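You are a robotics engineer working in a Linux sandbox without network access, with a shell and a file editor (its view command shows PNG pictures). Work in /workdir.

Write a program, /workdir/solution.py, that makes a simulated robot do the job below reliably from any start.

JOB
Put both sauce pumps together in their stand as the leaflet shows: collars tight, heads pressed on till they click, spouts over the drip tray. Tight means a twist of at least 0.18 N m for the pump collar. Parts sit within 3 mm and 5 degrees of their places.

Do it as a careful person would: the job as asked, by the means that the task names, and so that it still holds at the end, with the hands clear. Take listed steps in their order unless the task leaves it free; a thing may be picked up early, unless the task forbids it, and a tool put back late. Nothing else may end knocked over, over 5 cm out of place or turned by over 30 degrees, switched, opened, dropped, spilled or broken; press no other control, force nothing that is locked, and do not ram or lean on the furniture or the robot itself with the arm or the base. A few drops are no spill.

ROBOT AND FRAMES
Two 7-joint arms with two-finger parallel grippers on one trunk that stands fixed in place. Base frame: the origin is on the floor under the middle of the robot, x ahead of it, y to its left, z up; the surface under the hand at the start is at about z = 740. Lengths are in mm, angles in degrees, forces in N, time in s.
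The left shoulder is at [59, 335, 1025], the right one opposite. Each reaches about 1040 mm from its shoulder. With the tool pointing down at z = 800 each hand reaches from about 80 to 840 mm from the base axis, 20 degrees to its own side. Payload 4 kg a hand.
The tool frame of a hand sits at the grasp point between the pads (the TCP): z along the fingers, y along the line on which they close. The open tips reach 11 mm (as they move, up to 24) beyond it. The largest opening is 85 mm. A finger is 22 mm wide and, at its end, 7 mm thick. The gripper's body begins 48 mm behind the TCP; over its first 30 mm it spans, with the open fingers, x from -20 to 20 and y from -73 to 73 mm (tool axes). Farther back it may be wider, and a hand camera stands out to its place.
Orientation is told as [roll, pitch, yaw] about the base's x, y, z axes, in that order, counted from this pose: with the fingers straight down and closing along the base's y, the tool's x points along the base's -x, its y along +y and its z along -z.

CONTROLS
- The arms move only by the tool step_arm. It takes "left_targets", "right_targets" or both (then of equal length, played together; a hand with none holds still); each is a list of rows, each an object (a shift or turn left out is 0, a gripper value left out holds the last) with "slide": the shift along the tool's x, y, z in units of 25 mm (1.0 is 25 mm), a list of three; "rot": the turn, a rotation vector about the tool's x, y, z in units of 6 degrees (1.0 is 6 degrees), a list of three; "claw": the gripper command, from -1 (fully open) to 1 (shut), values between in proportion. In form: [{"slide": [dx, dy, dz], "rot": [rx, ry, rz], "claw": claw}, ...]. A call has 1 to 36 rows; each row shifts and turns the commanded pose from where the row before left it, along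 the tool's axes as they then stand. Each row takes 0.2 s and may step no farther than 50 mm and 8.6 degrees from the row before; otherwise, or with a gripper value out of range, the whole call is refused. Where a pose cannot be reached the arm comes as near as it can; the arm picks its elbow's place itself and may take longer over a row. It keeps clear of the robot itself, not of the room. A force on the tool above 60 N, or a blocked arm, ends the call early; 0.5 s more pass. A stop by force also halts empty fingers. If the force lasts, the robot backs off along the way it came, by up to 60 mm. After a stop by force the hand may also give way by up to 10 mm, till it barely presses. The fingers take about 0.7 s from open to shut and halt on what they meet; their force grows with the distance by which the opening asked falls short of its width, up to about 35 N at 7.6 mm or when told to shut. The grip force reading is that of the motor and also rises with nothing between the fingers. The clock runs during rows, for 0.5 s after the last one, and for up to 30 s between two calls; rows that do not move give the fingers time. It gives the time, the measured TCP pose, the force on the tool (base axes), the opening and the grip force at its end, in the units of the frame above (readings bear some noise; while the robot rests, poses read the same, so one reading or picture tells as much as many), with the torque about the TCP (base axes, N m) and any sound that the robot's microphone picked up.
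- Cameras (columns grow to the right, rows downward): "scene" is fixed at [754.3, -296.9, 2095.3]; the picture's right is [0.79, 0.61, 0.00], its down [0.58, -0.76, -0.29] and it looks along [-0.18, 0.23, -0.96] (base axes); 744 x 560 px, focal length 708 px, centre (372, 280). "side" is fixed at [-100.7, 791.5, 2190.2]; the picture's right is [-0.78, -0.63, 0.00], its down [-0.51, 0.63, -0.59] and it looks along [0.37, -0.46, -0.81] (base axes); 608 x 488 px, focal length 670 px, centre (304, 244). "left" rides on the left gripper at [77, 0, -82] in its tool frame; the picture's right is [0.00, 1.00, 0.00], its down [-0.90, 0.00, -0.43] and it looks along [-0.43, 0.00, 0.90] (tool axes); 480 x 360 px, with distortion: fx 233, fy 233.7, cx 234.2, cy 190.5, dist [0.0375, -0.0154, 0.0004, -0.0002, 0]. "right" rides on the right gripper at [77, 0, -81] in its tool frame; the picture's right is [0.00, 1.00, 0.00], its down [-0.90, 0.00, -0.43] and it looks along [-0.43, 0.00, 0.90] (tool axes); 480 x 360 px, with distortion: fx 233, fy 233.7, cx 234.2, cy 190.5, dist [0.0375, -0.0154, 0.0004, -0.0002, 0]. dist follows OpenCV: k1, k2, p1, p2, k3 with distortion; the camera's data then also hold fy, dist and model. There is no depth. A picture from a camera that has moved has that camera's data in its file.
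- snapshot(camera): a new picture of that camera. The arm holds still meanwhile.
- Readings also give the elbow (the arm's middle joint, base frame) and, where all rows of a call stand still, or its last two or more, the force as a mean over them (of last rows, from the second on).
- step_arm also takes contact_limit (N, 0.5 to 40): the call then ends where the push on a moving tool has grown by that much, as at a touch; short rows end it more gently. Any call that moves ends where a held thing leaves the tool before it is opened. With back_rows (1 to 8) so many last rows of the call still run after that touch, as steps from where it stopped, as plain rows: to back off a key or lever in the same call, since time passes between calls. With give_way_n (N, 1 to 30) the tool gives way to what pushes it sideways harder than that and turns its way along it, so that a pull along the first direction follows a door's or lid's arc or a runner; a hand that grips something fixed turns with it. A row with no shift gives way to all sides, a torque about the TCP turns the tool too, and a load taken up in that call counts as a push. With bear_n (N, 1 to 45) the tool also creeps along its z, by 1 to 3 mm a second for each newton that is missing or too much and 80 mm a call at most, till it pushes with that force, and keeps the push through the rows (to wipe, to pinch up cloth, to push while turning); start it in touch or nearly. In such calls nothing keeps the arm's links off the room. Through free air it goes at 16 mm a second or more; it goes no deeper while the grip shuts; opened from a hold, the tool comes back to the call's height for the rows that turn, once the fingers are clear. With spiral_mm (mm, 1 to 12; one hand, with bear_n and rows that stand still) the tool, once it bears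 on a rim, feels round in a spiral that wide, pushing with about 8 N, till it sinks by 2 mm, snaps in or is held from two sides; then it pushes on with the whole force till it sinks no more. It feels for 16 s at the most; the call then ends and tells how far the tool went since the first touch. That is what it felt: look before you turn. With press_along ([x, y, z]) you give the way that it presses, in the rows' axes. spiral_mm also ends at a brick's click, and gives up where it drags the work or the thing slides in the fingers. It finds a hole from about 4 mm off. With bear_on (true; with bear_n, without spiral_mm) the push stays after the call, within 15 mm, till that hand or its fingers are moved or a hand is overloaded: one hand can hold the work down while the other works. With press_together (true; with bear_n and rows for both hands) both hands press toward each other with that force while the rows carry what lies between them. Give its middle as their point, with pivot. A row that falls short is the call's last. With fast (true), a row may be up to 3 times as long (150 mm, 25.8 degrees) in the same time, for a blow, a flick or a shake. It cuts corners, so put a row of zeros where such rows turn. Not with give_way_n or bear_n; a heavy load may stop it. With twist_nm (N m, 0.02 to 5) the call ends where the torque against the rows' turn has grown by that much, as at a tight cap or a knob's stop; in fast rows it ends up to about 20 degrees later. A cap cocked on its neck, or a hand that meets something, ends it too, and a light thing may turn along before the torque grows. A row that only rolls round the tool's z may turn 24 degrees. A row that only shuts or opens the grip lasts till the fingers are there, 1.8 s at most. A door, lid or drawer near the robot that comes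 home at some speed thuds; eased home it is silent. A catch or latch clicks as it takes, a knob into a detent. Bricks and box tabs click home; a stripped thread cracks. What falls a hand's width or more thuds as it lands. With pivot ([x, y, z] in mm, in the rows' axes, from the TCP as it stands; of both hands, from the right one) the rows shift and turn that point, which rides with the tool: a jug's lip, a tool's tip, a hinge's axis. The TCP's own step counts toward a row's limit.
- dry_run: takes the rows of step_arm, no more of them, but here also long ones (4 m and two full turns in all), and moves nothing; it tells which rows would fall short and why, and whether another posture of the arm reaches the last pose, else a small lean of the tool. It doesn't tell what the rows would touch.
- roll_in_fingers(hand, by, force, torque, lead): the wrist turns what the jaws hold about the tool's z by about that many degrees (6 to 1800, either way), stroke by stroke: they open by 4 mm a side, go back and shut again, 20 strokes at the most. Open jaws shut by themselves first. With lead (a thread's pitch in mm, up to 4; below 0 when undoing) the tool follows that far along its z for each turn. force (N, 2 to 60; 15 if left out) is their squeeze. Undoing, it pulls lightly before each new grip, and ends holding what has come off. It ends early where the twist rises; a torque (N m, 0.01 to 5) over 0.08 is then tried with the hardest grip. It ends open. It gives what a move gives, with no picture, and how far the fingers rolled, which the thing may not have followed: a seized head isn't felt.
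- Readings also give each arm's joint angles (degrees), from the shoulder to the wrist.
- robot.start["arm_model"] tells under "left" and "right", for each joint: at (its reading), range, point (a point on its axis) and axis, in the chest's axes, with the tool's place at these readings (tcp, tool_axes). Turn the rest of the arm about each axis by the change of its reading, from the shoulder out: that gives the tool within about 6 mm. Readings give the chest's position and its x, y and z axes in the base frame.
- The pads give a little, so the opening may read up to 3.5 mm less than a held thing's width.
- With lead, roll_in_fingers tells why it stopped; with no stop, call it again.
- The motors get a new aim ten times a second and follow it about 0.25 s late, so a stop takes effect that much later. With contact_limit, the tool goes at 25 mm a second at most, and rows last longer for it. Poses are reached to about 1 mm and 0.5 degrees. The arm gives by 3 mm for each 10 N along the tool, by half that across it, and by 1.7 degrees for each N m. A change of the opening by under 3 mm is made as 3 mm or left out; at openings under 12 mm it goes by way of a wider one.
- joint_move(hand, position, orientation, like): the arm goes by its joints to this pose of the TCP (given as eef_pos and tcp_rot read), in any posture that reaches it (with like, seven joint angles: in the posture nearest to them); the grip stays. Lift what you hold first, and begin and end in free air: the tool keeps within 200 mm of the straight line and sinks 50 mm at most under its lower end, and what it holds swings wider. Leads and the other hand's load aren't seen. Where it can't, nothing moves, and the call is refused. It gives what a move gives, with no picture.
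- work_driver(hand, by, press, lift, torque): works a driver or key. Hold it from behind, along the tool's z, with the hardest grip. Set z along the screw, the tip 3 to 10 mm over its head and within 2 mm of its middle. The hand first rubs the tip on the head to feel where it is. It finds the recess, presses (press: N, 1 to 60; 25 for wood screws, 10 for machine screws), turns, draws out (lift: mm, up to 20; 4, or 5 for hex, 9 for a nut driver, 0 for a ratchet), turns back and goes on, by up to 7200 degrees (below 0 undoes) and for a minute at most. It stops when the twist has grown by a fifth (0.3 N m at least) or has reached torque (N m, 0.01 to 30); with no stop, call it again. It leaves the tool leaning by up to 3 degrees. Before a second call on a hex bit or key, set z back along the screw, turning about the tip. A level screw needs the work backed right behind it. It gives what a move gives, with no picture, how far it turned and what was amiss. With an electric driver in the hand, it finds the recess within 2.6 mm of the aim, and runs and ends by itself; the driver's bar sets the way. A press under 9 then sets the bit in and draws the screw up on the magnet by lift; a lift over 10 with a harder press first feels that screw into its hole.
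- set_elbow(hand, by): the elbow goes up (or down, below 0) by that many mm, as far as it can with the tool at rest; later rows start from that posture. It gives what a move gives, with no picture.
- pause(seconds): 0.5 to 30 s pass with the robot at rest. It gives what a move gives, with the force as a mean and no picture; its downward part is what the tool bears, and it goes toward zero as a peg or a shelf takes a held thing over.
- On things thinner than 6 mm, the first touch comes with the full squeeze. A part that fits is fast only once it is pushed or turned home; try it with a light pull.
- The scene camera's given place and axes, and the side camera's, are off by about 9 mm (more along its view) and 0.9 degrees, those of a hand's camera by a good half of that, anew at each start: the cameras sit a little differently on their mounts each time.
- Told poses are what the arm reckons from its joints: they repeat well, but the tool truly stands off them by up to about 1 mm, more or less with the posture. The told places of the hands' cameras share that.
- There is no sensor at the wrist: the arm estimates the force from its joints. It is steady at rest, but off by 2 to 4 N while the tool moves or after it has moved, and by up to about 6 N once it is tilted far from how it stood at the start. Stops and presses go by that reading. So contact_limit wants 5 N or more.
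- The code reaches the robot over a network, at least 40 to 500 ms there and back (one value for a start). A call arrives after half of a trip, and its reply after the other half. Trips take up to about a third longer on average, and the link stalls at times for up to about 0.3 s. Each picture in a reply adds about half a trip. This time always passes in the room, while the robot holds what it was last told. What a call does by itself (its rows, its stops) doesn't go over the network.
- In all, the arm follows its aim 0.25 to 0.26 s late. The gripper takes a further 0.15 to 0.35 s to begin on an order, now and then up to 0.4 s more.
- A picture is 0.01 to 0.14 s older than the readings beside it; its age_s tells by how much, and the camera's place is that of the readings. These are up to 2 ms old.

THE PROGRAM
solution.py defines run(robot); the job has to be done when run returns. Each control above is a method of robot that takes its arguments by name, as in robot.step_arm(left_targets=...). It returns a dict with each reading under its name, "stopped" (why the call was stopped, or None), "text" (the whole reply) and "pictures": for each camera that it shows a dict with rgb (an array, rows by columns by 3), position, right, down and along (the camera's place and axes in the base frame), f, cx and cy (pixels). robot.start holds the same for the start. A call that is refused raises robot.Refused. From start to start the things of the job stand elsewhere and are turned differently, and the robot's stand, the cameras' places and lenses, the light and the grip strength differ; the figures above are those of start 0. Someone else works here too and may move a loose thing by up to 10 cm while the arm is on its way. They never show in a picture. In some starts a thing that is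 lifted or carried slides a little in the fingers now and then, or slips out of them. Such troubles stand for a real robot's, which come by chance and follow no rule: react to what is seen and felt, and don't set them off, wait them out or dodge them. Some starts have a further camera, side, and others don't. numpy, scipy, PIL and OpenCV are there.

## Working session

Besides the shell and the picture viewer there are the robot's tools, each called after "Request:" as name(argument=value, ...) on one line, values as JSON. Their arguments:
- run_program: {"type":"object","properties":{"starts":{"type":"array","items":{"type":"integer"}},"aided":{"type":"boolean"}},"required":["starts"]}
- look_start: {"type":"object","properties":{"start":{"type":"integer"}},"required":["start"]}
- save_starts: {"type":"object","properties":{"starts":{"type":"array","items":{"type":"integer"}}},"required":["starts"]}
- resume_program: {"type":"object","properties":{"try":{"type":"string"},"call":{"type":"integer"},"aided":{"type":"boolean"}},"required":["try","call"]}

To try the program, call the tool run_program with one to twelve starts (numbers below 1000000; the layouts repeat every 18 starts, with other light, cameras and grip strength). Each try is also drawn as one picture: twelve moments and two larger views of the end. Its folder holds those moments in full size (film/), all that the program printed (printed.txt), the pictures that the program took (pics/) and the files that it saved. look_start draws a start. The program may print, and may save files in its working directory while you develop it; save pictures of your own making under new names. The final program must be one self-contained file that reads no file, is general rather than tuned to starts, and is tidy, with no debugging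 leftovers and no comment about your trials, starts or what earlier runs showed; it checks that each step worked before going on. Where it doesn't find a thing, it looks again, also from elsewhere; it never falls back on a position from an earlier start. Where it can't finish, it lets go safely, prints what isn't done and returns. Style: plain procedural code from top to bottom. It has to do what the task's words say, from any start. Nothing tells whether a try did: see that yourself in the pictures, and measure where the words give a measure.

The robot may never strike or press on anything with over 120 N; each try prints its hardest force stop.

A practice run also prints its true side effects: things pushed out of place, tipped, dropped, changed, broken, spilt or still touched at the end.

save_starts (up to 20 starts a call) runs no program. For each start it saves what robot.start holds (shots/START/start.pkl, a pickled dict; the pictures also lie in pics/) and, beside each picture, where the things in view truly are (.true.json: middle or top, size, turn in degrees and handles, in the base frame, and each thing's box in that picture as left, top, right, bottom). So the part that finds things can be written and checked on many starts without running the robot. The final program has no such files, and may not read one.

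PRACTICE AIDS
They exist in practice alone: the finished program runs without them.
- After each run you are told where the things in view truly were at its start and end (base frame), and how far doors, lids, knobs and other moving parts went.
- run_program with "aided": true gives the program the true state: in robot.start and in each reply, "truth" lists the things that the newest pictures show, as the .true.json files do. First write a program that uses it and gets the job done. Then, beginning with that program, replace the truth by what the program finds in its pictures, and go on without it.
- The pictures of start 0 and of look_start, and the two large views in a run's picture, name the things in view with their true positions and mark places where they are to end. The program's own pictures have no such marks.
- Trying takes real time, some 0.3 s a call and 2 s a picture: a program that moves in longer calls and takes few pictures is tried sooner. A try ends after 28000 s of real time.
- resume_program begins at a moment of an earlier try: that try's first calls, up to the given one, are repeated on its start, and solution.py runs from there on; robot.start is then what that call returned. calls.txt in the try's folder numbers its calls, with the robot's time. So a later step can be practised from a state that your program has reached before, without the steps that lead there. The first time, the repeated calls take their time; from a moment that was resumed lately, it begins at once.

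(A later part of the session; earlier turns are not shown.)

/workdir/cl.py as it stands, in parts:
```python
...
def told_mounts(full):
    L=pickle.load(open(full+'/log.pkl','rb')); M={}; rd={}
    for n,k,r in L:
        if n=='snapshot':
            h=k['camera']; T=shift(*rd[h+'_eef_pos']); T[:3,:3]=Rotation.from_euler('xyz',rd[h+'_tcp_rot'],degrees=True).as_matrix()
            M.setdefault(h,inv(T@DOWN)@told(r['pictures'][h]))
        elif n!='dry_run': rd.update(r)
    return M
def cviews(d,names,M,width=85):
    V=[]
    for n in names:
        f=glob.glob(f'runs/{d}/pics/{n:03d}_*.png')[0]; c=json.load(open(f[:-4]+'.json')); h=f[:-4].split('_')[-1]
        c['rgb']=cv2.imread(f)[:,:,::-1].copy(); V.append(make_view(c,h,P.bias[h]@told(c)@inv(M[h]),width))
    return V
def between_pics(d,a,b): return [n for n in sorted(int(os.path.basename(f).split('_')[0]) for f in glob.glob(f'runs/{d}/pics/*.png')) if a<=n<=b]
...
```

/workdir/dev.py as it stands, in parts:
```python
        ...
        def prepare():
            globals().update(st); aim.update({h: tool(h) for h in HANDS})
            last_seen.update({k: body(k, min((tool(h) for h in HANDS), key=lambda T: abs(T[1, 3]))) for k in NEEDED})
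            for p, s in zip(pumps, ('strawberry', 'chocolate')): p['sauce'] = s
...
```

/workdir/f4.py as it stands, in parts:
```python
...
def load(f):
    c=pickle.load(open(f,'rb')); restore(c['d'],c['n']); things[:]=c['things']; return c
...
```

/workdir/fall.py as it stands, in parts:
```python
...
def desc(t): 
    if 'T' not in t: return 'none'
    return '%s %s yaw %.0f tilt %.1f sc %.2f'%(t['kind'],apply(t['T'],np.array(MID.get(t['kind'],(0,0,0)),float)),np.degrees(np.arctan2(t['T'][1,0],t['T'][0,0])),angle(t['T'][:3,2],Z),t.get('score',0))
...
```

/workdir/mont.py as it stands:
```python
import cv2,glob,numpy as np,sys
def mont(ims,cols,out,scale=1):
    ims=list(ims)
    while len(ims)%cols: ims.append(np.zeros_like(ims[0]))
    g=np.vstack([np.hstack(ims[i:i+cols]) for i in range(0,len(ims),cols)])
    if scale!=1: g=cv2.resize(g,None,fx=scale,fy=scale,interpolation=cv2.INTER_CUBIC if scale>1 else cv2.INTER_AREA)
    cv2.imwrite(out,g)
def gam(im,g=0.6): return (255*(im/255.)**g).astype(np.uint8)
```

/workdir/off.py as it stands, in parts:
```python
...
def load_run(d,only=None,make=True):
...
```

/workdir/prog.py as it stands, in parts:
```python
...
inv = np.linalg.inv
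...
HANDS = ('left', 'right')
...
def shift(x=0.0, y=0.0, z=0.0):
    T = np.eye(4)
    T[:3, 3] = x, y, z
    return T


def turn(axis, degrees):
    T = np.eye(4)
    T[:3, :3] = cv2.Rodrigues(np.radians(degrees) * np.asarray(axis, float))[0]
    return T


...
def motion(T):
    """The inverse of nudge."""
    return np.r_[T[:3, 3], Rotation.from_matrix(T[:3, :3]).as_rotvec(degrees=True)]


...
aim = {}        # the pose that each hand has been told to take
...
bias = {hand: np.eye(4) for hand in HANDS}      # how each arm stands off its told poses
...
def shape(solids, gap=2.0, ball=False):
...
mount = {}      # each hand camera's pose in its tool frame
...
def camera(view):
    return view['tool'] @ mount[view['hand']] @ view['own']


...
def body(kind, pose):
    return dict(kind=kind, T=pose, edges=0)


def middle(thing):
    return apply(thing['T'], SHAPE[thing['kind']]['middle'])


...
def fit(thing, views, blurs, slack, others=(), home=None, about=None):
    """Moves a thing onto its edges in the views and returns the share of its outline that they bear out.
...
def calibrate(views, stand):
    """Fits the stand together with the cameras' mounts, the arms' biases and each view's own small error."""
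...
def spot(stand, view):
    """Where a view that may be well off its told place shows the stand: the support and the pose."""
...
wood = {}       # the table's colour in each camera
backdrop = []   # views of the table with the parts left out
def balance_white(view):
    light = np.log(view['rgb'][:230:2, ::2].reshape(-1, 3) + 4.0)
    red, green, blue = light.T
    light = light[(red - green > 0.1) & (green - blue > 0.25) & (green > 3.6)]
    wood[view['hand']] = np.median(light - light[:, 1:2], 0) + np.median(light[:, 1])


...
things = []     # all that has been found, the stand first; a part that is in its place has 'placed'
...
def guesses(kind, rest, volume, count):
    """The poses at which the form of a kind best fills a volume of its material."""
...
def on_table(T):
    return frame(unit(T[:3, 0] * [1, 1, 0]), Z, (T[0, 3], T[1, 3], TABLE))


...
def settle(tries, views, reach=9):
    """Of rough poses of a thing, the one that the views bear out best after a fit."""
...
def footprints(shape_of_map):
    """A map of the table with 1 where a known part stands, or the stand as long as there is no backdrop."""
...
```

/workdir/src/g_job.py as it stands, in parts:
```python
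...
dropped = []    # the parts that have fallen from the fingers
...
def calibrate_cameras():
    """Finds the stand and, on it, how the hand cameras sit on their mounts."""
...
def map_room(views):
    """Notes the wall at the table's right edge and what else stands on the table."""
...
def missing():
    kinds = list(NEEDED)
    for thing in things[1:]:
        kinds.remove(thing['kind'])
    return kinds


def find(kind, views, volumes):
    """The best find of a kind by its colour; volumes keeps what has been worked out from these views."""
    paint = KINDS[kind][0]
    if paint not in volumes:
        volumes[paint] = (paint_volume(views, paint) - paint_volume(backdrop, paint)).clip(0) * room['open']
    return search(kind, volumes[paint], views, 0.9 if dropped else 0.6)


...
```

```bash
cd /workdir && ls runs/049_start330/pics | head -80; cat off.py; cat cl.py; cat f53.py; cat dev.py
```

```text
000_left.json
000_left.png
000_right.json
000_right.png
000_scene.json
000_scene.png
000_side.json
000_side.png
008_left.json
008_left.png
010_left.json
010_left.png
014_left.json
014_left.png
017_left.json
017_left.png
021_left.json
021_left.png
025_right.json
025_right.png
028_right.json
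028_right.png
032_right.json
032_right.png
038_right.json
038_right.png
043_right.json
043_right.png
046_right.json
046_right.png
048_right.json
048_right.png
053_right.json
053_right.png
056_right.json
056_right.png
060_right.json
060_right.png
062_right.json
062_right.png
067_left.json
067_left.png
070_left.json
070_left.png
072_left.json
072_left.png
075_left.json
075_left.png
077_left.json
077_left.png
080_left.json
080_left.png
082_left.json
082_left.png
087_right.json
087_right.png
089_right.json
089_right.png
092_right.json
092_right.png
096_right.json
096_right.png
099_right.json
099_right.png
101_right.json
101_right.png
103_right.json
103_right.png
108_left.json
108_left.png
110_left.json
110_left.png
112_left.json
112_left.png
116_left.json
116_left.png
118_left.json
118_left.png
120_left.json
120_left.png
# offline helpers: load program pieces and recorded runs
import glob,pickle,json,time,sys,os
src=''.join(open(f).read()+'\n' for f in sorted(glob.glob('/workdir/src/*.py')))
open('/workdir/prog.py','w').write(src)
import prog as P
from prog import *
from mont import mont,gam
KIND={'pump stand':'stand','jar lid':'lid','pump barrel':'barrel','valve ball':'ball','pump plunger':'plunger','pump collar':'collar','pump head':'head','drip tray':'tray','strawberry jar':'strawberry jar','chocolate jar':'chocolate jar'}
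MID={'stand':(0,0,22.5),'lid':(0,0,12),'barrel':(0,0,46.5),'ball':(0,0,0),'plunger':(0,0,51),'collar':(0,0,13.3),'head':(0,-36,13.3),'tray':(0,0,9.5),'strawberry jar':(0,0,39),'chocolate jar':(0,0,39)}
def rundir(s): return sorted(glob.glob(f'/workdir/runs/*_start{s}'))[-1]
def load_run(d,only=None,make=True):
    L=pickle.load(open(d+'/log.pkl','rb')); files=[f for f in sorted(glob.glob(d+'/pics/*.png')) if not os.path.basename(f).startswith('000')]
    views=[];i=0;truth={}
    for n,k,r in L:
        if n=='snapshot':
            f=files[i]; i+=1; h=k['camera']
            if h in HANDS and (only is None or only(i-1)):
                p=dict(r['pictures'][h]); p['rgb']=cv2.imread(f)[:,:,::-1].copy()
                v=make_view(p,h,P.tool(h),P.reading[h+'_width']); v['file']=f; v['truth']=r.get('truth'); views.append(v)
        elif n!='dry_run': P.reading.update(r)
        for t in r.get('truth',[]):
            if t['name'] in KIND: truth[(t['name'],t['centre'][1]>0 and 'stand' not in t['name'])]=t
    return views,list(truth.values())
def truth_body(t):
    k=KIND[t['name']]; b=body(k,shift(*t['centre'])@turn(Z,t['yaw'])@shift(*(-np.array(MID[k])))); b['truth']=t
    if k=='stand': b['T'][2,3]=740
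    return b
def draw(view,things,scale=2,g=.6,others=()):
    im=cv2.resize(gam(view['rgb'][:,:,::-1],g),None,fx=scale,fy=scale,interpolation=cv2.INTER_CUBIC)
    for t in things:
        _,uv,_=visible_edges(view,t,others)
        for u,v in (uv+.5)*scale-.5: cv2.circle(im,(int(u*8),int(v*8)),5,(0,255,0),-1,cv2.LINE_AA,3)
    return im
def crop(view,thing,size=240,scale=3,others=(),g=.6,things=None):
    im=draw(view,things or [thing],scale,g,others); c=project(view,apply(inv(camera(view))@thing['T'],SHAPE[thing['kind']]['inside'].mean(0)))
    return cv2.getRectSubPix(im,(size,size),tuple(float(x) for x in c*scale))
np.set_printoptions(suppress=True,linewidth=200,precision=2)
def pic(d,n):
    """view of the n-th picture (1-based, as pN in trace) with the mounts of that run"""
    st=pickle.load(open(sorted(glob.glob(d+'/state*.pkl'))[0],'rb')); mount.update(st['mount']); bias.update(st['bias']); wood.update(st['wood'])
    return load_run(d,lambda i:i==n-1)[0][0]
def zoom(v,point,size=300,scale=3,g=.5,things=()):
    im=draw(v,things,scale,g); c=project(v,apply(inv(camera(v)),np.array(point,float)))
    return cv2.getRectSubPix(im,(size,size) if np.isscalar(size) else size,tuple(float(x) for x in c*scale))
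# views of a run without a log: tool pose from the told camera pose
from f9 import *
def told(c):
    T=shift(*c['position']); T[:3,:3]=Rotation.from_matrix(np.array([c[k] for k in ('right','down','along')]).T).as_matrix(); return T
def told_mounts(full):
    L=pickle.load(open(full+'/log.pkl','rb')); M={}; rd={}
    for n,k,r in L:
        if n=='snapshot':
            h=k['camera']; T=shift(*rd[h+'_eef_pos']); T[:3,:3]=Rotation.from_euler('xyz',rd[h+'_tcp_rot'],degrees=True).as_matrix()
            M.setdefault(h,inv(T@DOWN)@told(r['pictures'][h]))
        elif n!='dry_run': rd.update(r)
    return M
def cviews(d,names,M,width=85):
    V=[]
    for n in names:
        f=glob.glob(f'runs/{d}/pics/{n:03d}_*.png')[0]; c=json.load(open(f[:-4]+'.json')); h=f[:-4].split('_')[-1]
        c['rgb']=cv2.imread(f)[:,:,::-1].copy(); V.append(make_view(c,h,P.bias[h]@told(c)@inv(M[h]),width))
    return V
def between_pics(d,a,b): return [n for n in sorted(int(os.path.basename(f).split('_')[0]) for f in glob.glob(f'runs/{d}/pics/*.png')) if a<=n<=b]
def own_prepare(d,M,stand_xy_yaw):
    """calibration and first survey from the run's own pictures"""
    N=between_pics(d,1,10**6); things.clear(); P.backdrop.clear(); P.dropped.clear(); P.wood.clear(); P.mount.update(M); P.bias.update({h:np.eye(4) for h in HANDS})
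    V=cviews(d,N[:9],M)
    for v in V:
        if v['hand'] not in P.wood: balance_white(v)
    stand=dict(body('stand',shift(*stand_xy_yaw[:2],740)@turn(Z,stand_xy_yaw[2])),placed=True); things.append(stand); V=V[1:]
    for view in V:
        view['support'], T = spot(stand, view)
        view['own'] = inv(camera(view)) @ stand['T'] @ inv(T) @ camera(view)
    print([round(v['support'],2) for v in V]); calibrate(V,stand); stand['T']=on_table(stand['T'])
    S=iter([cviews(d,N[9:16],M),cviews(d,N[16:23],M)]); old=P.survey; P.survey=lambda *a: next(S); first_survey(); P.survey=old
    P.pumps[:]=[dict(sauce='strawberry',stand=stand),dict(sauce='chocolate',stand=stand)]
def place_all(steps):
    for kind,i in steps:
        pump=P.pumps[i]; k=pump['sauce']+' jar' if kind=='jar' else kind
        c=[t for t in loose(things) if t['kind']==k]; t=max(c,key=lambda t:middle(t)[1]*(1-2*i)); t.update(T=seat(k,pump),placed=True); pump[kind]=t
def save_state(dirname,n):
    os.makedirs(dirname,exist_ok=True)
    pickle.dump({k:getattr(P,k) for k in ('things','room','mount','bias','wood','aim','held','pumps','dropped')},open(f'{dirname}/state{n}.pkl','wb'))
    pickle.dump([{k: v[k] for k in ('hand', 'K', 'own', 'tool', 'paints', 'lines', 'rgb', 'fingers')} for v in P.backdrop], open(dirname+'/backdrop.pkl','wb'))
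import cv2,glob,json,numpy as np,sys,os
from mont import *
d=sys.argv[1]; p=np.array(eval(sys.argv[2]),float); names=sys.argv[3:]
ims=[]
for n in names:
    f=glob.glob(f'runs/{d}/pics/{n}_*.png')[0]; c=json.load(open(f[:-4]+'.json')); im=gam(cv2.imread(f),0.9)
    q=np.array([c['right'],c['down'],c['along']])@(p-c['position']); u=q[:2]/q[2]*c['f']+[c['cx'],c['cy']]
    im=cv2.resize(im,None,fx=2,fy=2,interpolation=cv2.INTER_CUBIC); im=cv2.getRectSubPix(im,(400,330),tuple(float(x) for x in u*2))
    cv2.putText(im,n,(5,20),0,0.7,(0,0,255),2); ims.append(im)
mont(ims,4,'v/a.png')


# ======== development wrapper
import pickle, time as _time, os as _os, json as _json, traceback as _tb
np.set_printoptions(suppress=True, linewidth=200, precision=1)
_run = run
LOG = []
INHAND = []
_TR = open('trace.txt', 'w')
_S = dict(depth=0, pics=0, truth=[], base=0, resumed=False)
_KIND = {'pump stand':'stand','jar lid':'lid','pump barrel':'barrel','valve ball':'ball','pump plunger':'plunger','pump collar':'collar','pump head':'head','drip tray':'tray','strawberry jar':'strawberry jar','chocolate jar':'chocolate jar'}
_MID = {'stand':(0,0,22.5),'lid':(0,0,12),'barrel':(0,0,46.5),'ball':(0,0,0),'plunger':(0,0,51),'collar':(0,0,13.3),'head':(0,-36,13.3),'tray':(0,0,9.5),'strawberry jar':(0,0,39),'chocolate jar':(0,0,39)}
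def _n(): return len(LOG) - 1 + _S['base']
def tr(*a, out=False):
    s = '%4d p%-3d %6.1f ' % (_n(), _S['pics'], reading.get('time', 0)) + '  ' * _S['depth'] + ' '.join(str(x) for x in a)
    _TR.write(s + '\n'); _TR.flush()
    if out: print(s)
def _d(t):
    if t is None or 'T' not in t: return str(t)
    k = t['kind']; c = apply(t['T'], np.array(_MID.get(k, (0, 0, 0)), float))
    yaw = np.degrees(np.arctan2(t['T'][1, 0], t['T'][0, 0]))
    s = '%s %s yaw %.0f tilt %.1f sc %.2f' % (k, c, yaw, angle(t['T'][:3, 2], Z), t.get('score', 0))
    c2 = [q for q in _S['truth'] or [] if _KIND.get(q['name']) == k]
    if c2:
        q = min(c2, key=lambda q: norm(np.array(q['centre']) - c))
        s += ' | err %s tyaw %s ttilt %s' % (c - q['centre'], q.get('yaw'), q.get('tilt'))
    return s
def _forced(rb, kw):
    h = held['hand']; rows = kw.get(h + '_targets')
    if not rows or len(rows) < 6: return rb.step_arm(**kw)
    k = int(_S['rng'].integers(1, len(rows) - 2)); _S['drop'] = False
    r = rb.step_arm(**{h + '_targets': rows[:k] + [dict(rows[k], claw=-1.0)] + rows[k + 1:k + 3]})
    r = dict(r, **rb.step_arm(**{h + '_targets': [{'claw': 1.0}, {}]})); r['stopped'] = 'FORCED: the held thing left the tool'
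    return r
_pk = pick
def pick(part, way):
    r = _pk(part, way)
    if r and _os.path.exists('/workdir/force.json') and _S.get('fresh'):
        _S['fresh'] = False
        _S['drop'] = _S['rng'].random() < _json.load(open('/workdir/force.json')).get(part['kind'].split()[-1], 0)
    return r
def _wrap(rb):
    class W:
        start = rb.start
        Refused = rb.Refused
        def __getattr__(self, name):
            def f(**kw):
                r = _forced(rb, kw) if name == 'step_arm' and _S.get('drop') and held else getattr(rb, name)(**kw)
                LOG.append((name, kw, {k: ({c: {a: b for a, b in p.items() if a != 'rgb'} for c, p in v.items()} if k == 'pictures' else v) for k, v in r.items()}))
                if name == 'snapshot':
                    _S['pics'] += 1
                    _S['truth'] = r.get('truth', [])
                txt = r.get('text', '')
                heard = [l for l in txt.split('\n') if 'heard' in l]
                if r.get('stopped') or heard or name in ('roll_in_fingers', 'set_elbow') or 'bear_n' in kw:
                    h = kw.get('hand') or ('left' if 'left_targets' in kw else 'right')
                    tr('!', name, h, {k: v for k, v in kw.items() if 'targets' not in k and k not in ('hand', 'press_along')}, str(r.get('stopped'))[:90], heard, r.get(h + '_eef_pos'), 'F', r.get(h + '_contact_force'), 'w', r.get(h + '_width'))
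                return r
            return f
    return W()
def _trace(name, before=None, after=None):
    g = globals(); f = g[name]
    def w(*a, **k):
        if before: tr('>', name, before(*a, **k))
        _S['depth'] += 1; c = _time.process_time()
        try: r = f(*a, **k)
        finally: _S['depth'] -= 1
        if after: tr('<', name, after(r, *a, **k), '' if _time.process_time() - c < 2 else 'cpu %.0f' % (_time.process_time() - c))
        return r
    g[name] = w
def _plan(p):
    if not p: return 'NONE'
    g = p['start']['grip']
    return '%s price %.1f tilt %.0f w %.0f %s at %s' % (g['hand'], p['price'], angle(g['T'][:3, 2], -Z), g['width'], 'CLEARING DETOUR ' + p['part']['kind'] if p.get('clearing') else 'DETOUR' if p.get('detour') else 'HANDOVER' if p.get('handover') else '', middle(p['part']))
_trace('refit', None, lambda r, t, *a, **k: '%s %s' % (r, _d(t)))
_trace('search', None, lambda r, *a: _d(r))
_trace('comb', None, lambda r, k, p, *a: '%s edges %s at %s' % (_d(r), r['edges'], p))
_trace('make_plan', None, lambda r, *a: _plan(r))
_f0 = fit_in_hand
def fit_in_hand(*a, **k):
    h0 = held['sits'].copy(); r = _f0(*a, **k); c = SHAPE[held['part']['kind']]['middle']
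    INHAND.append((_S['pics'], held['part']['kind'], h0, held['point'], held['sits'].copy()))
    tr('in hand', 'moved(tool)', apply(held['sits'], c) - apply(h0, c), motion(held['sits'] @ inv(h0))[3:], 'w', reading[held['hand'] + '_width'], _d(held['part']))
    return r
for _name in ('pick', 'insert', 'tighten', 'put_down', 'ball_inside', 'in_place'):
    _trace(_name, lambda *a, **k: '', lambda r, *a, **k: str(r) + ' w %s %s' % (reading['left_width'], reading['right_width']))
_trace('aim_spout', None, lambda r, p: _d(p['head']))
_fs, _ww = follow_stand, wrong_way_up
def follow_stand(*a):
    r = _fs(*a)
    if r: tr('STAND MOVED', _d(things[0]), out=True)
    return r
def wrong_way_up(part, views):
    r = _ww(part, views)
    if r: tr('WRONG WAY UP, now', _d(part), out=True)
    return r
_trace('unscrew', lambda *a: '')
_trace('grille_shows', None, lambda r, *a: str(r))
_trace('press_home', lambda *a: '', lambda r, *a: '%s clicked %s' % (r, clicked()))
_press = press
def press(hand, **o):
    if _os.path.exists('/workdir/weak.on') and held and o.get('bear_n') in (18, 24): o['bear_n'] -= 11
    return _press(hand, **o)
_trace('drag_out', lambda p: _d(p))
_trace('dragging', None, lambda r, p: str((r.get('hand'), r['price'], [T[:3, 3] for T in r.get('close', [])], r.get('close', np.zeros((1, 4, 4)))[0][:3, 2])))
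_trace('look_for', lambda *a, **k: 'missing %s' % missing(), lambda r, *a, **k: 'missing %s' % missing())
_trace('hand_over', lambda *a: '', lambda r, *a: str(held.get('hand')))
_trace('calibrate_cameras', None, lambda r: _d(r) + ' ' + str([mount[h][:3, 3] for h in HANDS] + [bias[h][:3, 3] for h in HANDS]))
_STATE = ('things', 'room', 'mount', 'bias', 'wood', 'aim', 'held', 'pumps', 'backdrop', 'dropped')
_install = install
def install(kind, pump):
    if _S['resumed'] and kind.split()[-1] in pump: return
    pickle.dump({k: globals()[k] for k in _STATE if k != 'backdrop'}, open('state%d.pkl' % _n(), 'wb'))
    if not _os.path.exists('backdrop.pkl'): pickle.dump([{k: v[k] for k in ('hand', 'K', 'own', 'tool', 'paints', 'lines', 'rgb', 'fingers')} for v in backdrop], open('backdrop.pkl', 'wb'))
    tr('== install', kind)
    n, t = _n(), reading['time']; _S['fresh'] = True
    _install(kind, pump)
    _S['sum'] = _S.get('sum', '') + ' %s:%d' % (kind[:3], reading['time'] - t)
def run(rb):
    global prepare
    t0 = _time.time(); _S['rng'] = np.random.default_rng(int(abs(sum(rb.start['left_eef_pos']) + sum(rb.start['right_eef_pos'])) * 10) + int(np.asarray(rb.start['pictures']['scene']['rgb']).sum() % 9973) if 'scene' in rb.start.get('pictures', {}) else 1)
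    LOG.append(('start', {}, {k: v for k, v in rb.start.items() if k != 'pictures'}))
    if rb.start['time'] > 1 and _os.path.exists('/workdir/resume.json'):
        d, n, _ = min(_json.load(open('/workdir/resume.json')), key=lambda e: abs(e[2] - rb.start['time']))
        st = pickle.load(open('%s/state%d.pkl' % (d, n), 'rb'))
        st['backdrop'] = pickle.load(open(d + '/backdrop.pkl', 'rb'))
        _S['base'], _S['resumed'] = n, True
        def prepare():
            globals().update(st); aim.update({h: tool(h) for h in HANDS})
            last_seen.update({k: body(k, min((tool(h) for h in HANDS), key=lambda T: abs(T[1, 3]))) for k in NEEDED})
            for p, s in zip(pumps, ('strawberry', 'chocolate')): p['sauce'] = s
    try:
        _run(_wrap(rb))
    except Exception:
        tr(_tb.format_exc()); raise
    finally:
        pickle.dump(LOG, open('log.pkl', 'wb')); pickle.dump(INHAND, open('inhand.pkl', 'wb'))
        print(_S.get('sum', ''), '| real', round(_time.time() - t0), 'cpu', round(_time.process_time()), 'calls', len(LOG))
```

View /workdir/runs/049_start330/film.png

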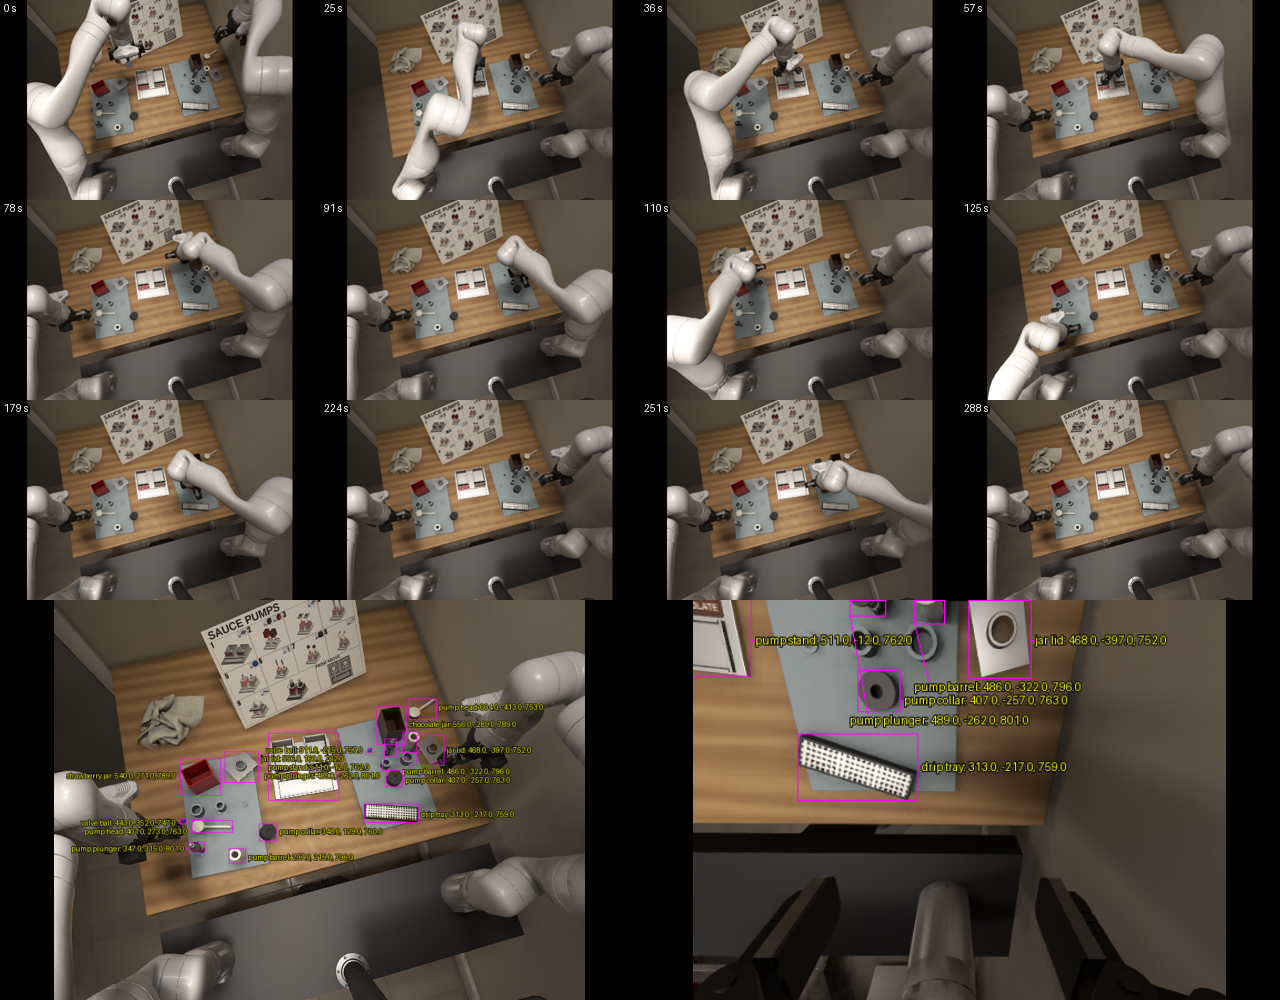

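```bash
cd /workdir && python3 f53.py 049_start330 "(489,-262,790)" 043 046 048 053 056 060 062 089 092 096 099 101; cat f9.py
```

```text
from fall import *
def tracelines(d): return [l for l in open(glob.glob('runs/'+d)[0]+'/trace.txt',errors='ignore')]
def pno(d,call):
    return [int(l.split()[1][1:]) for l in tracelines(d) if l.split() and l.split()[0]==str(call)][-1]
def state_before(d,call):
    return max(n for n in (int(re.findall(r'state(\d+)',f)[0]) for f in glob.glob('runs/'+d+'/state*.pkl')) if n<=call)
import re
def at(d,call,npics,kind):
    p=pno(d,call); full=restore(d,state_before(d,call)); V=picrange(full,p-npics+1,p)
    tr=[q for v in V for q in v['truth'] if KIND.get(q['name'])==kind]
    for t in loose(things):
        if t['kind']==kind and not any(norm(apply(t['T'],np.array(MID[kind],float))-q['centre'])<5 for q in tr): forget(t)
    P.dropped.append(kind)
    return V
if __name__=='__main__':
    ims=[]
    for d,call,n,kind in [('025_start209',601,7,'head'),('025_start209',668,7,'head'),('025_start210',211,7,'barrel'),('025_start210',232,7,'barrel'),('025_start211',619,14,'head'),('025_start209',774,7,'head')]:
        V=at(d,call,n,kind); t=find(kind,V,{}); S=showing(V,t); print(desc(t),t['edges'],len(S))
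        ims.append(zoom(S[0],middle(t),(400,300),2,things=[t]))
    V=at('025_start209',732,17,'head'); t=body('head',shift(437,-94,763))
    ims+=[zoom(v,(437,-94,763),(400,300),2.5) for v in showing(V,t)[:2]]
    sheet(ims,4)
```

View /workdir/v/a.png

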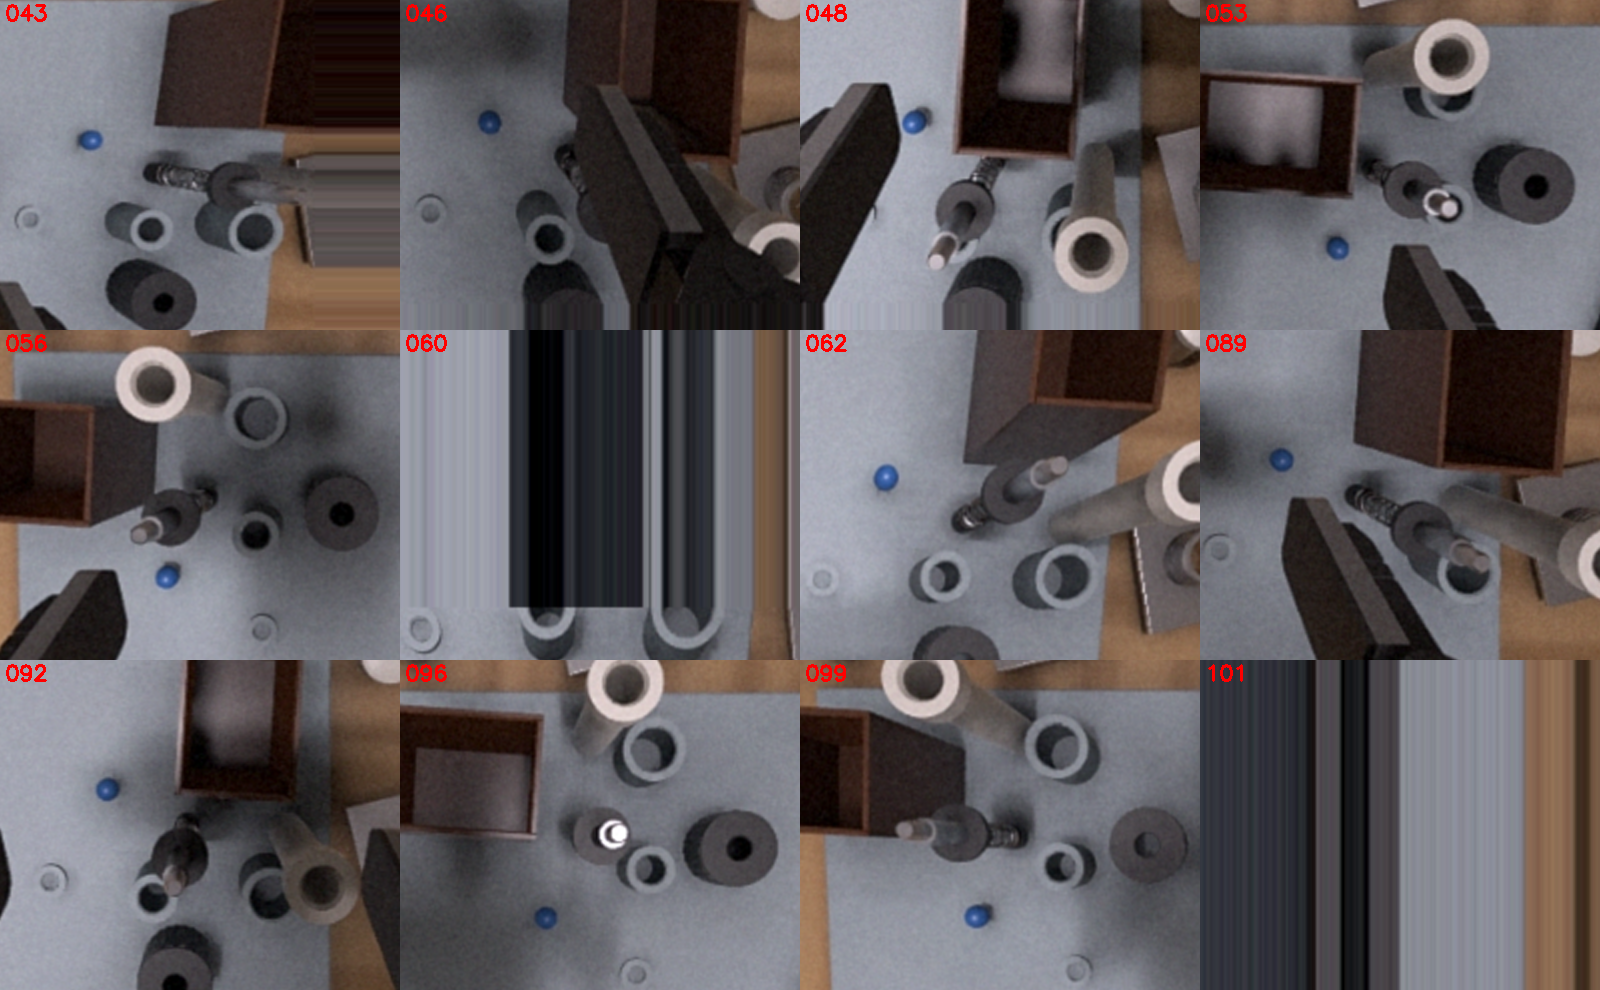

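```bash
cd /workdir && cat > f60.py <<'E'
from cl import *
d='049_start330'; M=told_mounts('runs/'+d)
N=between_pics(d,1,10**6); print(len(N))
old=P.first_survey
S_all={}
def fs():
    pass
import cl
things.clear(); P.backdrop.clear(); P.dropped.clear(); P.wood.clear(); P.mount.update(M); P.bias.update({h:np.eye(4) for h in HANDS})
V=cviews(d,N[:9],M)
for v in V:
    if v['hand'] not in P.wood: balance_white(v)
stand=dict(body('stand',shift(510,-12,740)@turn(Z,-95)),placed=True); things.append(stand); V=V[1:]
for view in V:
    view['support'], T = spot(stand, view)
    view['own'] = inv(camera(view)) @ stand['T'] @ inv(T) @ camera(view)
print([round(v['support'],2) for v in V]); calibrate(V,stand); stand['T']=on_table(stand['T'])
views=cviews(d,N[9:23],M)
map_room(views); volumes={}
for kind in missing():
    f=find(kind,views,volumes); print(desc(f))
    if f['score']>0.57: things.append(f)
map_room(views)
pickle.dump(dict(things=things,room=P.room,mount=P.mount,bias=P.bias,wood=P.wood),open('/tmp/s330.pkl','wb'))
vol=volumes['pale']*(1-footprints(volumes['pale'].shape[1:]))
G=guesses('plunger',(0,0),vol,40)
for g in G: print(middle(g))
t=settle([body('plunger',shift(489,-262,750))],views); print(desc(t),t['edges'])
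im=np.hstack([vol[k] for k in (2,6,10,14,18)]); cv2.imwrite('v/a.png',cv2.resize(np.vstack([vol[k] for k in (3,10,16)])*255,None,fx=3,fy=3,interpolation=0))
E
python3 f60.py
```

```text
51
[np.float64(0.76), np.float64(0.82), np.float64(0.79), np.float64(0.85), np.float64(0.84), np.float64(0.83), np.float64(0.81), np.float64(0.85)]
left mat [435.53 240.79 738.74] yaw -4 tilt 0.1 sc 0.73
right mat [ 438.99 -243.87  738.75] yaw -0 tilt 0.0 sc 0.76
strawberry jar [539.15 272.12 788.88] yaw 13 tilt 0.0 sc 0.84
chocolate jar [ 555.2  -287.96  788.99] yaw 87 tilt 0.0 sc 0.79
tray [ 311.67 -215.6   759.65] yaw 71 tilt 0.0 sc 0.75
lid [ 467.02 -396.    752.03] yaw 104 tilt 0.0 sc 0.98
lid [555.19 161.06 762.09] yaw 30 tilt 0.0 sc 0.93
head [ 602.89 -412.21  753.28] yaw 21 tilt 0.0 sc 1.06
head [400.17 273.68 763.31] yaw -14 tilt 0.0 sc 1.00
collar [ 405.89 -255.94  763.33] yaw -0 tilt 0.0 sc 1.04
collar [347.62 129.84 759.41] yaw -1 tilt 21.7 sc 0.97
barrel [ 484.99 -320.96  796.6 ] yaw -0 tilt 0.0 sc 0.89
barrel [295.82 215.88 796.52] yaw -0 tilt 0.0 sc 0.82
plunger [346.55 315.79 801.01] yaw 0 tilt 0.0 sc 0.84
plunger [ 488.14 -260.87  801.02] yaw -0 tilt 0.0 sc 0.74
ball [ 510.15 -214.03  757.  ] yaw -0 tilt 0.0 sc 1.16
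ball [442.04 352.21 747.  ] yaw 0 tilt 0.0 sc 1.04
[680.   315.   797.03]
[ 515.   -495.    797.03]
[710.   275.   797.03]
[ 550.   -495.    797.03]
[210.   180.   797.03]
[ 570.   -495.    797.03]
[ 205.   -260.    797.03]
[ 210.   -175.    797.03]
[ 750.   -250.    797.03]
[ 730.   -150.    797.03]
[205.    60.   797.03]
[205.   275.   797.03]
[ 210.   -195.    797.03]
[ 205.   -225.    797.03]
[210.   205.   797.03]
[ 745.   -220.    797.03]
[ 210.   -455.    797.03]
[205.   255.   797.03]
[695.     0.   797.03]
[700.   -20.   797.03]
[ 725.   -130.    797.03]
[ 610.   -495.    797.03]
[210.   -80.   797.03]
[705.   -40.   797.03]
[205.   240.   797.03]
[690.    20.   797.03]
[ 735.   -195.    797.03]
[ 205.   -305.    797.03]
[ 720.   -105.    797.03]
[685.    45.   797.03]
[ 210.   -325.    797.03]
[210.    10.   797.03]
[ 210.   -405.    797.03]
[205.   -35.   797.03]
[210.   100.   797.03]
[205.   405.   797.03]
[ 205.   -420.    797.03]
[675.   385.   797.03]
[765.   500.   797.03]
[210.   -55.   797.03]
none 0[ WARN:0@27.990] global loadsave.cpp:1063 imwrite_ Unsupported depth image for selected encoder is fallbacked to CV_8U.
```

```bash
cd /workdir && cat src/d_see.py && cat fall.py
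```

```text
# ---------------------------------------------------------------- pictures

mount = {}      # each hand camera's pose in its tool frame


def make_view(picture, hand, tool_pose, width):
    K = np.array([[picture['f'], 0, picture['cx']], [0, picture.get('fy', picture['f']), picture['cy']], [0, 0, 1]])
    rgb = np.asarray(picture['rgb'], np.uint8)
    maps = cv2.initUndistortRectifyMap(K, np.array(picture.get('dist', np.zeros(5)), float), None, K,
                                       rgb.shape[1::-1], cv2.CV_32FC1)
    rgb = cv2.remap(rgb, *maps, cv2.INTER_CUBIC, borderMode=cv2.BORDER_REPLICATE)
    smooth = cv2.GaussianBlur(rgb.astype(np.float32), (0, 0), 0.6)
    mixed = smooth @ np.array([[0.33, 0.8, 0.4], [0.34, -0.8, 0.4], [0.33, 0, -0.8]], np.float32)
    gx, gy = cv2.Scharr(mixed, -1, 1, 0, scale=1 / 32), cv2.Scharr(mixed, -1, 0, 1, scale=1 / 32)
    tensor = np.dstack([(gx * gx).sum(2), (gx * gy).sum(2), (gy * gy).sum(2)])
    tensor /= (cv2.GaussianBlur(smooth.mean(2), (0, 0), 8)[..., None] + 30) ** 2
    told = shift(*picture['position'])
    told[:3, :3] = Rotation.from_matrix(np.array([picture[k] for k in ('right', 'down', 'along')]).T).as_matrix()
    mount.setdefault(hand, inv(tool_pose) @ told)
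    lines = np.dstack([tensor[..., 0] - tensor[..., 2], 2 * tensor[..., 1]])
    lines = cv2.GaussianBlur(lines / (norm(lines, axis=2, keepdims=True) + 0.03 ** 2), (0, 0), 1.0)
    return dict(hand=hand, K=K, own=np.eye(4), tool=tool_pose, rgb=rgb, tensor=tensor, lines=lines,
                fingers=shape(gripper(width, width + 1)[:9], 1000))


def camera(view):
    return view['tool'] @ mount[view['hand']] @ view['own']


def project(view, points):
    """Pixels of points given in the camera's frame."""
    K = view['K']
    return points[..., :2] / np.maximum(points[..., 2:], 1) * [K[0, 0], K[1, 1]] + K[:2, 2]


def sample(image, pixels, how=cv2.INTER_LINEAR):
    return cv2.remap(image, pixels.astype(np.float32), None, how)


def body(kind, pose):
    return dict(kind=kind, T=pose, edges=0)


def middle(thing):
    return apply(thing['T'], SHAPE[thing['kind']]['middle'])


def bulk(thing):
    return apply(thing['T'], SHAPE[thing['kind']]['bulk'])


def visible_edges(view, thing, others=()):
    """The thing's edge points that the view shows: in its own frame, as pixels, and their normals there."""
    cam = camera(view)
    relative = inv(cam) @ thing['T']
    points, directions = outline(SHAPE[thing['kind']], inv(relative)[:3, 3])
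    pixels = project(view, apply(relative, points))
    keep = (pixels > 4).all(1) & (pixels < np.array(view['rgb'].shape[1::-1]) - 5).all(1)
    if 'unknown' in view:
        keep[keep] = view['unknown'][tuple(np.rint(pixels[keep]).astype(int).T[::-1])] > 0
    covers = [(view['fingers'], view['tool'])] + [(SHAPE[o['kind']], o['T']) for o in others if o is not thing]
    for model, pose in covers:
        if keep.any():
            keep[keep] = ~hidden(model, apply(inv(pose) @ thing['T'], points[keep]), apply(inv(pose), cam[:3, 3]))
    keep = np.flatnonzero(keep)
    keep = keep[np.sort(np.unique(np.rint(pixels[keep] / 1.4) @ [1, 1000], return_index=True)[1])]
    points, pixels = points[keep], pixels[keep]
    along = unit(project(view, apply(relative, points + 0.1 * directions[keep])) - pixels)
    return points, pixels, along[:, ::-1] * [1, -1]


def match_edges(view, pixels, normals, blur):
    """For each pixel, how far along its normal the picture has an edge, and how surely."""
    steps = np.arange(-int(3 * blur + 2), int(3 * blur + 2) + 0.1, 0.5)
    J = sample(view['tensor'], pixels[:, None] + steps[:, None] * normals[:, None], cv2.INTER_CUBIC)
    nx, ny = normals[:, :1], normals[:, 1:]
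    across = J[..., 0] * nx ** 2 + 2 * J[..., 1] * nx * ny + J[..., 2] * ny ** 2
    strength = (across - 4 * (J[..., 0] + J[..., 2] - across)).clip(0)[:, 1:-1]
    g = np.sqrt(across.clip(1e-9))
    a, b, c = g[:, :-2], g[:, 1:-1], g[:, 2:]
    peak = (b > a) & (b >= c)
    place = steps[1:-1] + np.where(peak, 0.25 * (a - c) / np.minimum(a - 2 * b + c, -1e-9), 0)
    weight = peak * strength / (strength + 0.02 ** 2) * np.exp(-0.5 * (place / blur) ** 2)
    total = weight.sum(1)
    return (weight * place).sum(1) / (total + 1e-9), total


def edge_equations(view, thing, others, blur):
    """Pixel errors of a thing's edges, their weights, and how they change as the thing or the camera moves."""
    points, pixels, normals = visible_edges(view, thing, others)
    if len(points) < 5:
        return np.zeros(0), np.zeros(0), np.zeros((0, 6)), np.zeros((0, 6))
    errors, sureness = match_edges(view, pixels, normals, blur)
    relative = inv(camera(view)) @ thing['T']
    seen = apply(relative, points)
    g = normals * view['K'].diagonal()[:2] / seen[:, 2:]
    g = np.c_[g, -(g * seen[:, :2]).sum(1) / seen[:, 2]]
    h = g @ relative[:3, :3]
    return (errors, sureness, np.c_[h, np.radians(np.cross(points, h))], -np.c_[g, np.radians(np.cross(seen, g))])


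def fit(thing, views, blurs, slack, others=(), home=None, about=None):
    """Moves a thing onto its edges in the views and returns the share of its outline that they bear out.

    slack tells how far (mm and degrees, in the frame about) it is expected to lie from the pose home.
    """
    home = thing['T'] if home is None else home
    M = inv(shift(*middle(thing)) if about is None else about) @ thing['T']
    carry = np.block([[M[:3, :3], np.radians(np.cross(M[:3, 3], M[:3, :3], axisb=0).T)], [np.zeros((3, 3)), M[:3, :3]]])
    prior = carry.T @ np.diag(1 / np.array(slack, float) ** 2) @ carry
    support = 0.0
    for blur in blurs:
        errors, sureness, J, _ = (np.concatenate(c) for c in zip(*(edge_equations(v, thing, others, blur) for v in views)))
        if len(errors) < 8:
            return 0.0
        weights = sureness / (sureness + 0.15) / (0.6 + 0.3 * blur) ** 2
        pull = J.T @ (weights * errors) + prior @ motion(inv(thing['T']) @ home)
        thing['T'] = thing['T'] @ nudge(np.linalg.solve(J.T @ (J * weights[:, None]) + prior, pull))
        support, thing['edges'] = np.minimum(sureness, 1).mean(), len(errors)
    return support


def shifted_pixels(view, points, shifts):
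    """Pixels (shift, point) of points in the base frame under each of the shifts."""
    into = view['K'] @ inv(camera(view))[:3]
    a, b = (points @ into[:, :3].T + into[:, 3]).astype(np.float32), (shifts @ into[:, :3].T).astype(np.float32)
    depth = np.maximum(a[:, 2] + b[:, 2:], 1)
    return cv2.merge([(a[:, i] + b[:, i:i + 1]) / depth for i in (0, 1)])


def edge_scores(thing, views, shifts, others=(), most=70):
    """How well the thing's edges lie along those of the views, under each of the shifts."""
    total, count = np.zeros(len(shifts)), 20
    for view in views:
        points, _, normals = visible_edges(view, thing, others)
        if len(points) > 5:
            every = 1 + len(points) // most
            points, (nx, ny) = points[::every], normals[::every].T
            lines = sample(view['lines'], shifted_pixels(view, apply(thing['T'], points), shifts))
            total += lines.reshape(len(shifts), -1) @ np.c_[nx * nx - ny * ny, 2 * nx * ny].ravel().astype(np.float32)
            count += len(points)
    return total / count


def calibrate(views, stand):
    """Fits the stand together with the cameras' mounts, the arms' biases and each view's own small error."""
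    homes = [stand['T']] + [mount[hand] for hand in HANDS] + [np.eye(4)] * (2 + len(views))
    poses = homes[:5] + [view['own'] for view in views]
    told = [view['tool'] for view in views]
    slacks = [(20, 20, 0.5, 0.2, 0.2, 5)] + [(4, 4, 8, 0.4, 0.4, 0.4)] * 2 + [(1, 1, 0.5, 0.01, 0.01, 0.01)] * 2
    prior = 1 / np.ravel(slacks + [(0.4, 0.4, 0.4, 0.06, 0.06, 0.06)] * len(views)) ** 2
    for blur in (1, 1, 1, 0.7, 0.7, 0.7):
        A = np.diag(prior)
        b = prior * np.concatenate([motion(inv(pose) @ home) for pose, home in zip(poses, homes)])
        for i, view in enumerate(views, 5):
            errors, sureness, by_stand, by_camera = edge_equations(view, stand, (), blur)
            weights = sureness / (sureness + 0.15) / (1 + 0.5 * blur) ** 2
            J = np.c_[by_stand, by_camera, -by_stand[:, :3] @ stand['T'][:3, :3].T, 0 * by_stand[:, 3:], by_camera]
            side = HANDS.index(view['hand'])
            at = (6 * np.array([[0], [1 + side], [3 + side], [i]]) + np.arange(6)).ravel()
            A[np.ix_(at, at)] += J.T @ (J * weights[:, None])
            b[at] += J.T @ (weights * errors)
        poses = [pose @ nudge(d) for pose, d in zip(poses, np.linalg.solve(A, b).reshape(-1, 6))]
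        stand['T'] = poses[0]
        mount.update(zip(HANDS, poses[1:3]))
        bias.update(zip(HANDS, poses[3:5]))
        for view, T, own in zip(views, told, poses[5:]):
            view.update(tool=bias[view['hand']] @ T, own=own)


def spot(stand, view):
    """Where a view that may be well off its told place shows the stand: the support and the pose."""
    shifts = lattice(np.arange(-24, 25, 2), np.arange(-24, 25, 2), np.arange(-10, 11, 5))
    tries = []
    for yaw in (-2, 0, 2):
        seen = body('stand', stand['T'] @ turn(Z, yaw))
        seen['T'] = shift(*shifts[edge_scores(seen, [view], shifts, most=200).argmax()]) @ seen['T']
        tries.append((fit(seen, [view], (2, 1.5, 1.5, 1, 1, 1, 0.7, 0.7), (5, 5, 5, 0.6, 0.6, 2)), seen['T']))
    return max(tries, key=lambda t: t[0])
# offline: restore the state of a run at an install, and its later pictures
from off import *
def restore(d,n):
    d=glob.glob('/workdir/runs/'+d)[0]
    st=pickle.load(open(f'{d}/state{n}.pkl','rb'))
    for k in ('things','pumps','dropped'): getattr(P,k)[:]=st[k]
    for k in ('room','mount','bias','wood','aim','held'): getattr(P,k).clear(); getattr(P,k).update(st[k])
    P.backdrop[:]=pickle.load(open(d+'/backdrop.pkl','rb'))
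    P.misses.clear()
    return d
def picrange(d,a,b): return load_run(d,lambda i:a-1<=i<=b-1)[0]
def desc(t): 
    if 'T' not in t: return 'none'
    return '%s %s yaw %.0f tilt %.1f sc %.2f'%(t['kind'],apply(t['T'],np.array(MID.get(t['kind'],(0,0,0)),float)),np.degrees(np.arctan2(t['T'][1,0],t['T'][0,0])),angle(t['T'][:3,2],Z),t.get('score',0))
def pdesc(p):
    if not p: return 'NONE'
    g=p['start']['grip']
    return '%s price %.1f tilt %.0f w %.0f %s'%(g['hand'],p['price'],angle(g['T'][:3,2],-Z),g['width'],[k for k in ('detour','handover','clearing') if p.get(k)]+[p['part']['kind']])
def sheet(ims,cols=4,f='v/a.png'):
    ims=list(ims)+[0*ims[0]]*(-len(ims)%cols)
    cv2.imwrite(f,np.vstack([np.hstack(ims[i:i+cols]) for i in range(0,len(ims),cols)]))
```

```bash
cd /workdir && cat > f61.py <<'E'
from cl import *
# exact replay of prepare() from the log
d=sys.argv[1]
L=pickle.load(open('runs/'+d+'/log.pkl','rb'))
V,_=load_run('runs/'+d,lambda i:i<9)
print({h:P.mount[h][:3,3] for h in P.mount})
for v in V:
    if v['hand'] not in P.wood: balance_white(v)
it=iter(V); P.look_from=lambda *a: next(it); P.take_turn=lambda h:None; P.aim.update({h:np.eye(4) for h in HANDS})
oc=P.calibrate
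def cal(views,stand):
    print('start',stand['T'][:3,3],[round(float(v['support']),2) for v in views]); oc(views,stand)
    print('end',stand['T'][:3,3], [round(float(fit(dict(stand),[v],[0.7],(0.01,)*6)),2) for v in views])
P.calibrate=cal
st=P.calibrate_cameras()
print({h:(P.mount[h][:3,3],motion(P.bias[h])) for h in HANDS})
s=pickle.load(open('/tmp/s330.pkl','rb'))
for h in HANDS: print(h,motion(inv(P.mount[h])@s['mount'][h]),motion(s['bias'][h]))
E
python3 f61.py 049_start330
```

```text
{'left': array([ 78.26,  -0.14, -82.32]), 'right': array([ 75.05,  -1.77, -82.83])}
start [511.59  -7.95 740.  ] [0.76, 0.82, 0.79, 0.85, 0.84, 0.83, 0.81, 0.85]
end [510.11 -12.19 740.18] [0.77, 0.81, 0.79, 0.85, 0.84, 0.83, 0.81, 0.84]
{'left': (array([ 79.65,   1.2 , -82.46]), array([ 0.21, -0.15, -0.07,  0.  ,  0.  ,  0.  ])), 'right': (array([ 78.56,   6.26, -75.95]), array([-0.2 ,  0.16, -0.11,  0.  ,  0.  ,  0.  ]))}
left [-0.17 -1.34 -0.3  -0.07 -0.04 -0.06] [-1.02  0.49 -0.16  0.    0.    0.  ]
right [-1.85  1.96  0.09  0.01 -0.02  0.01] [ 1.02 -0.49 -0.09  0.    0.    0.  ]
```

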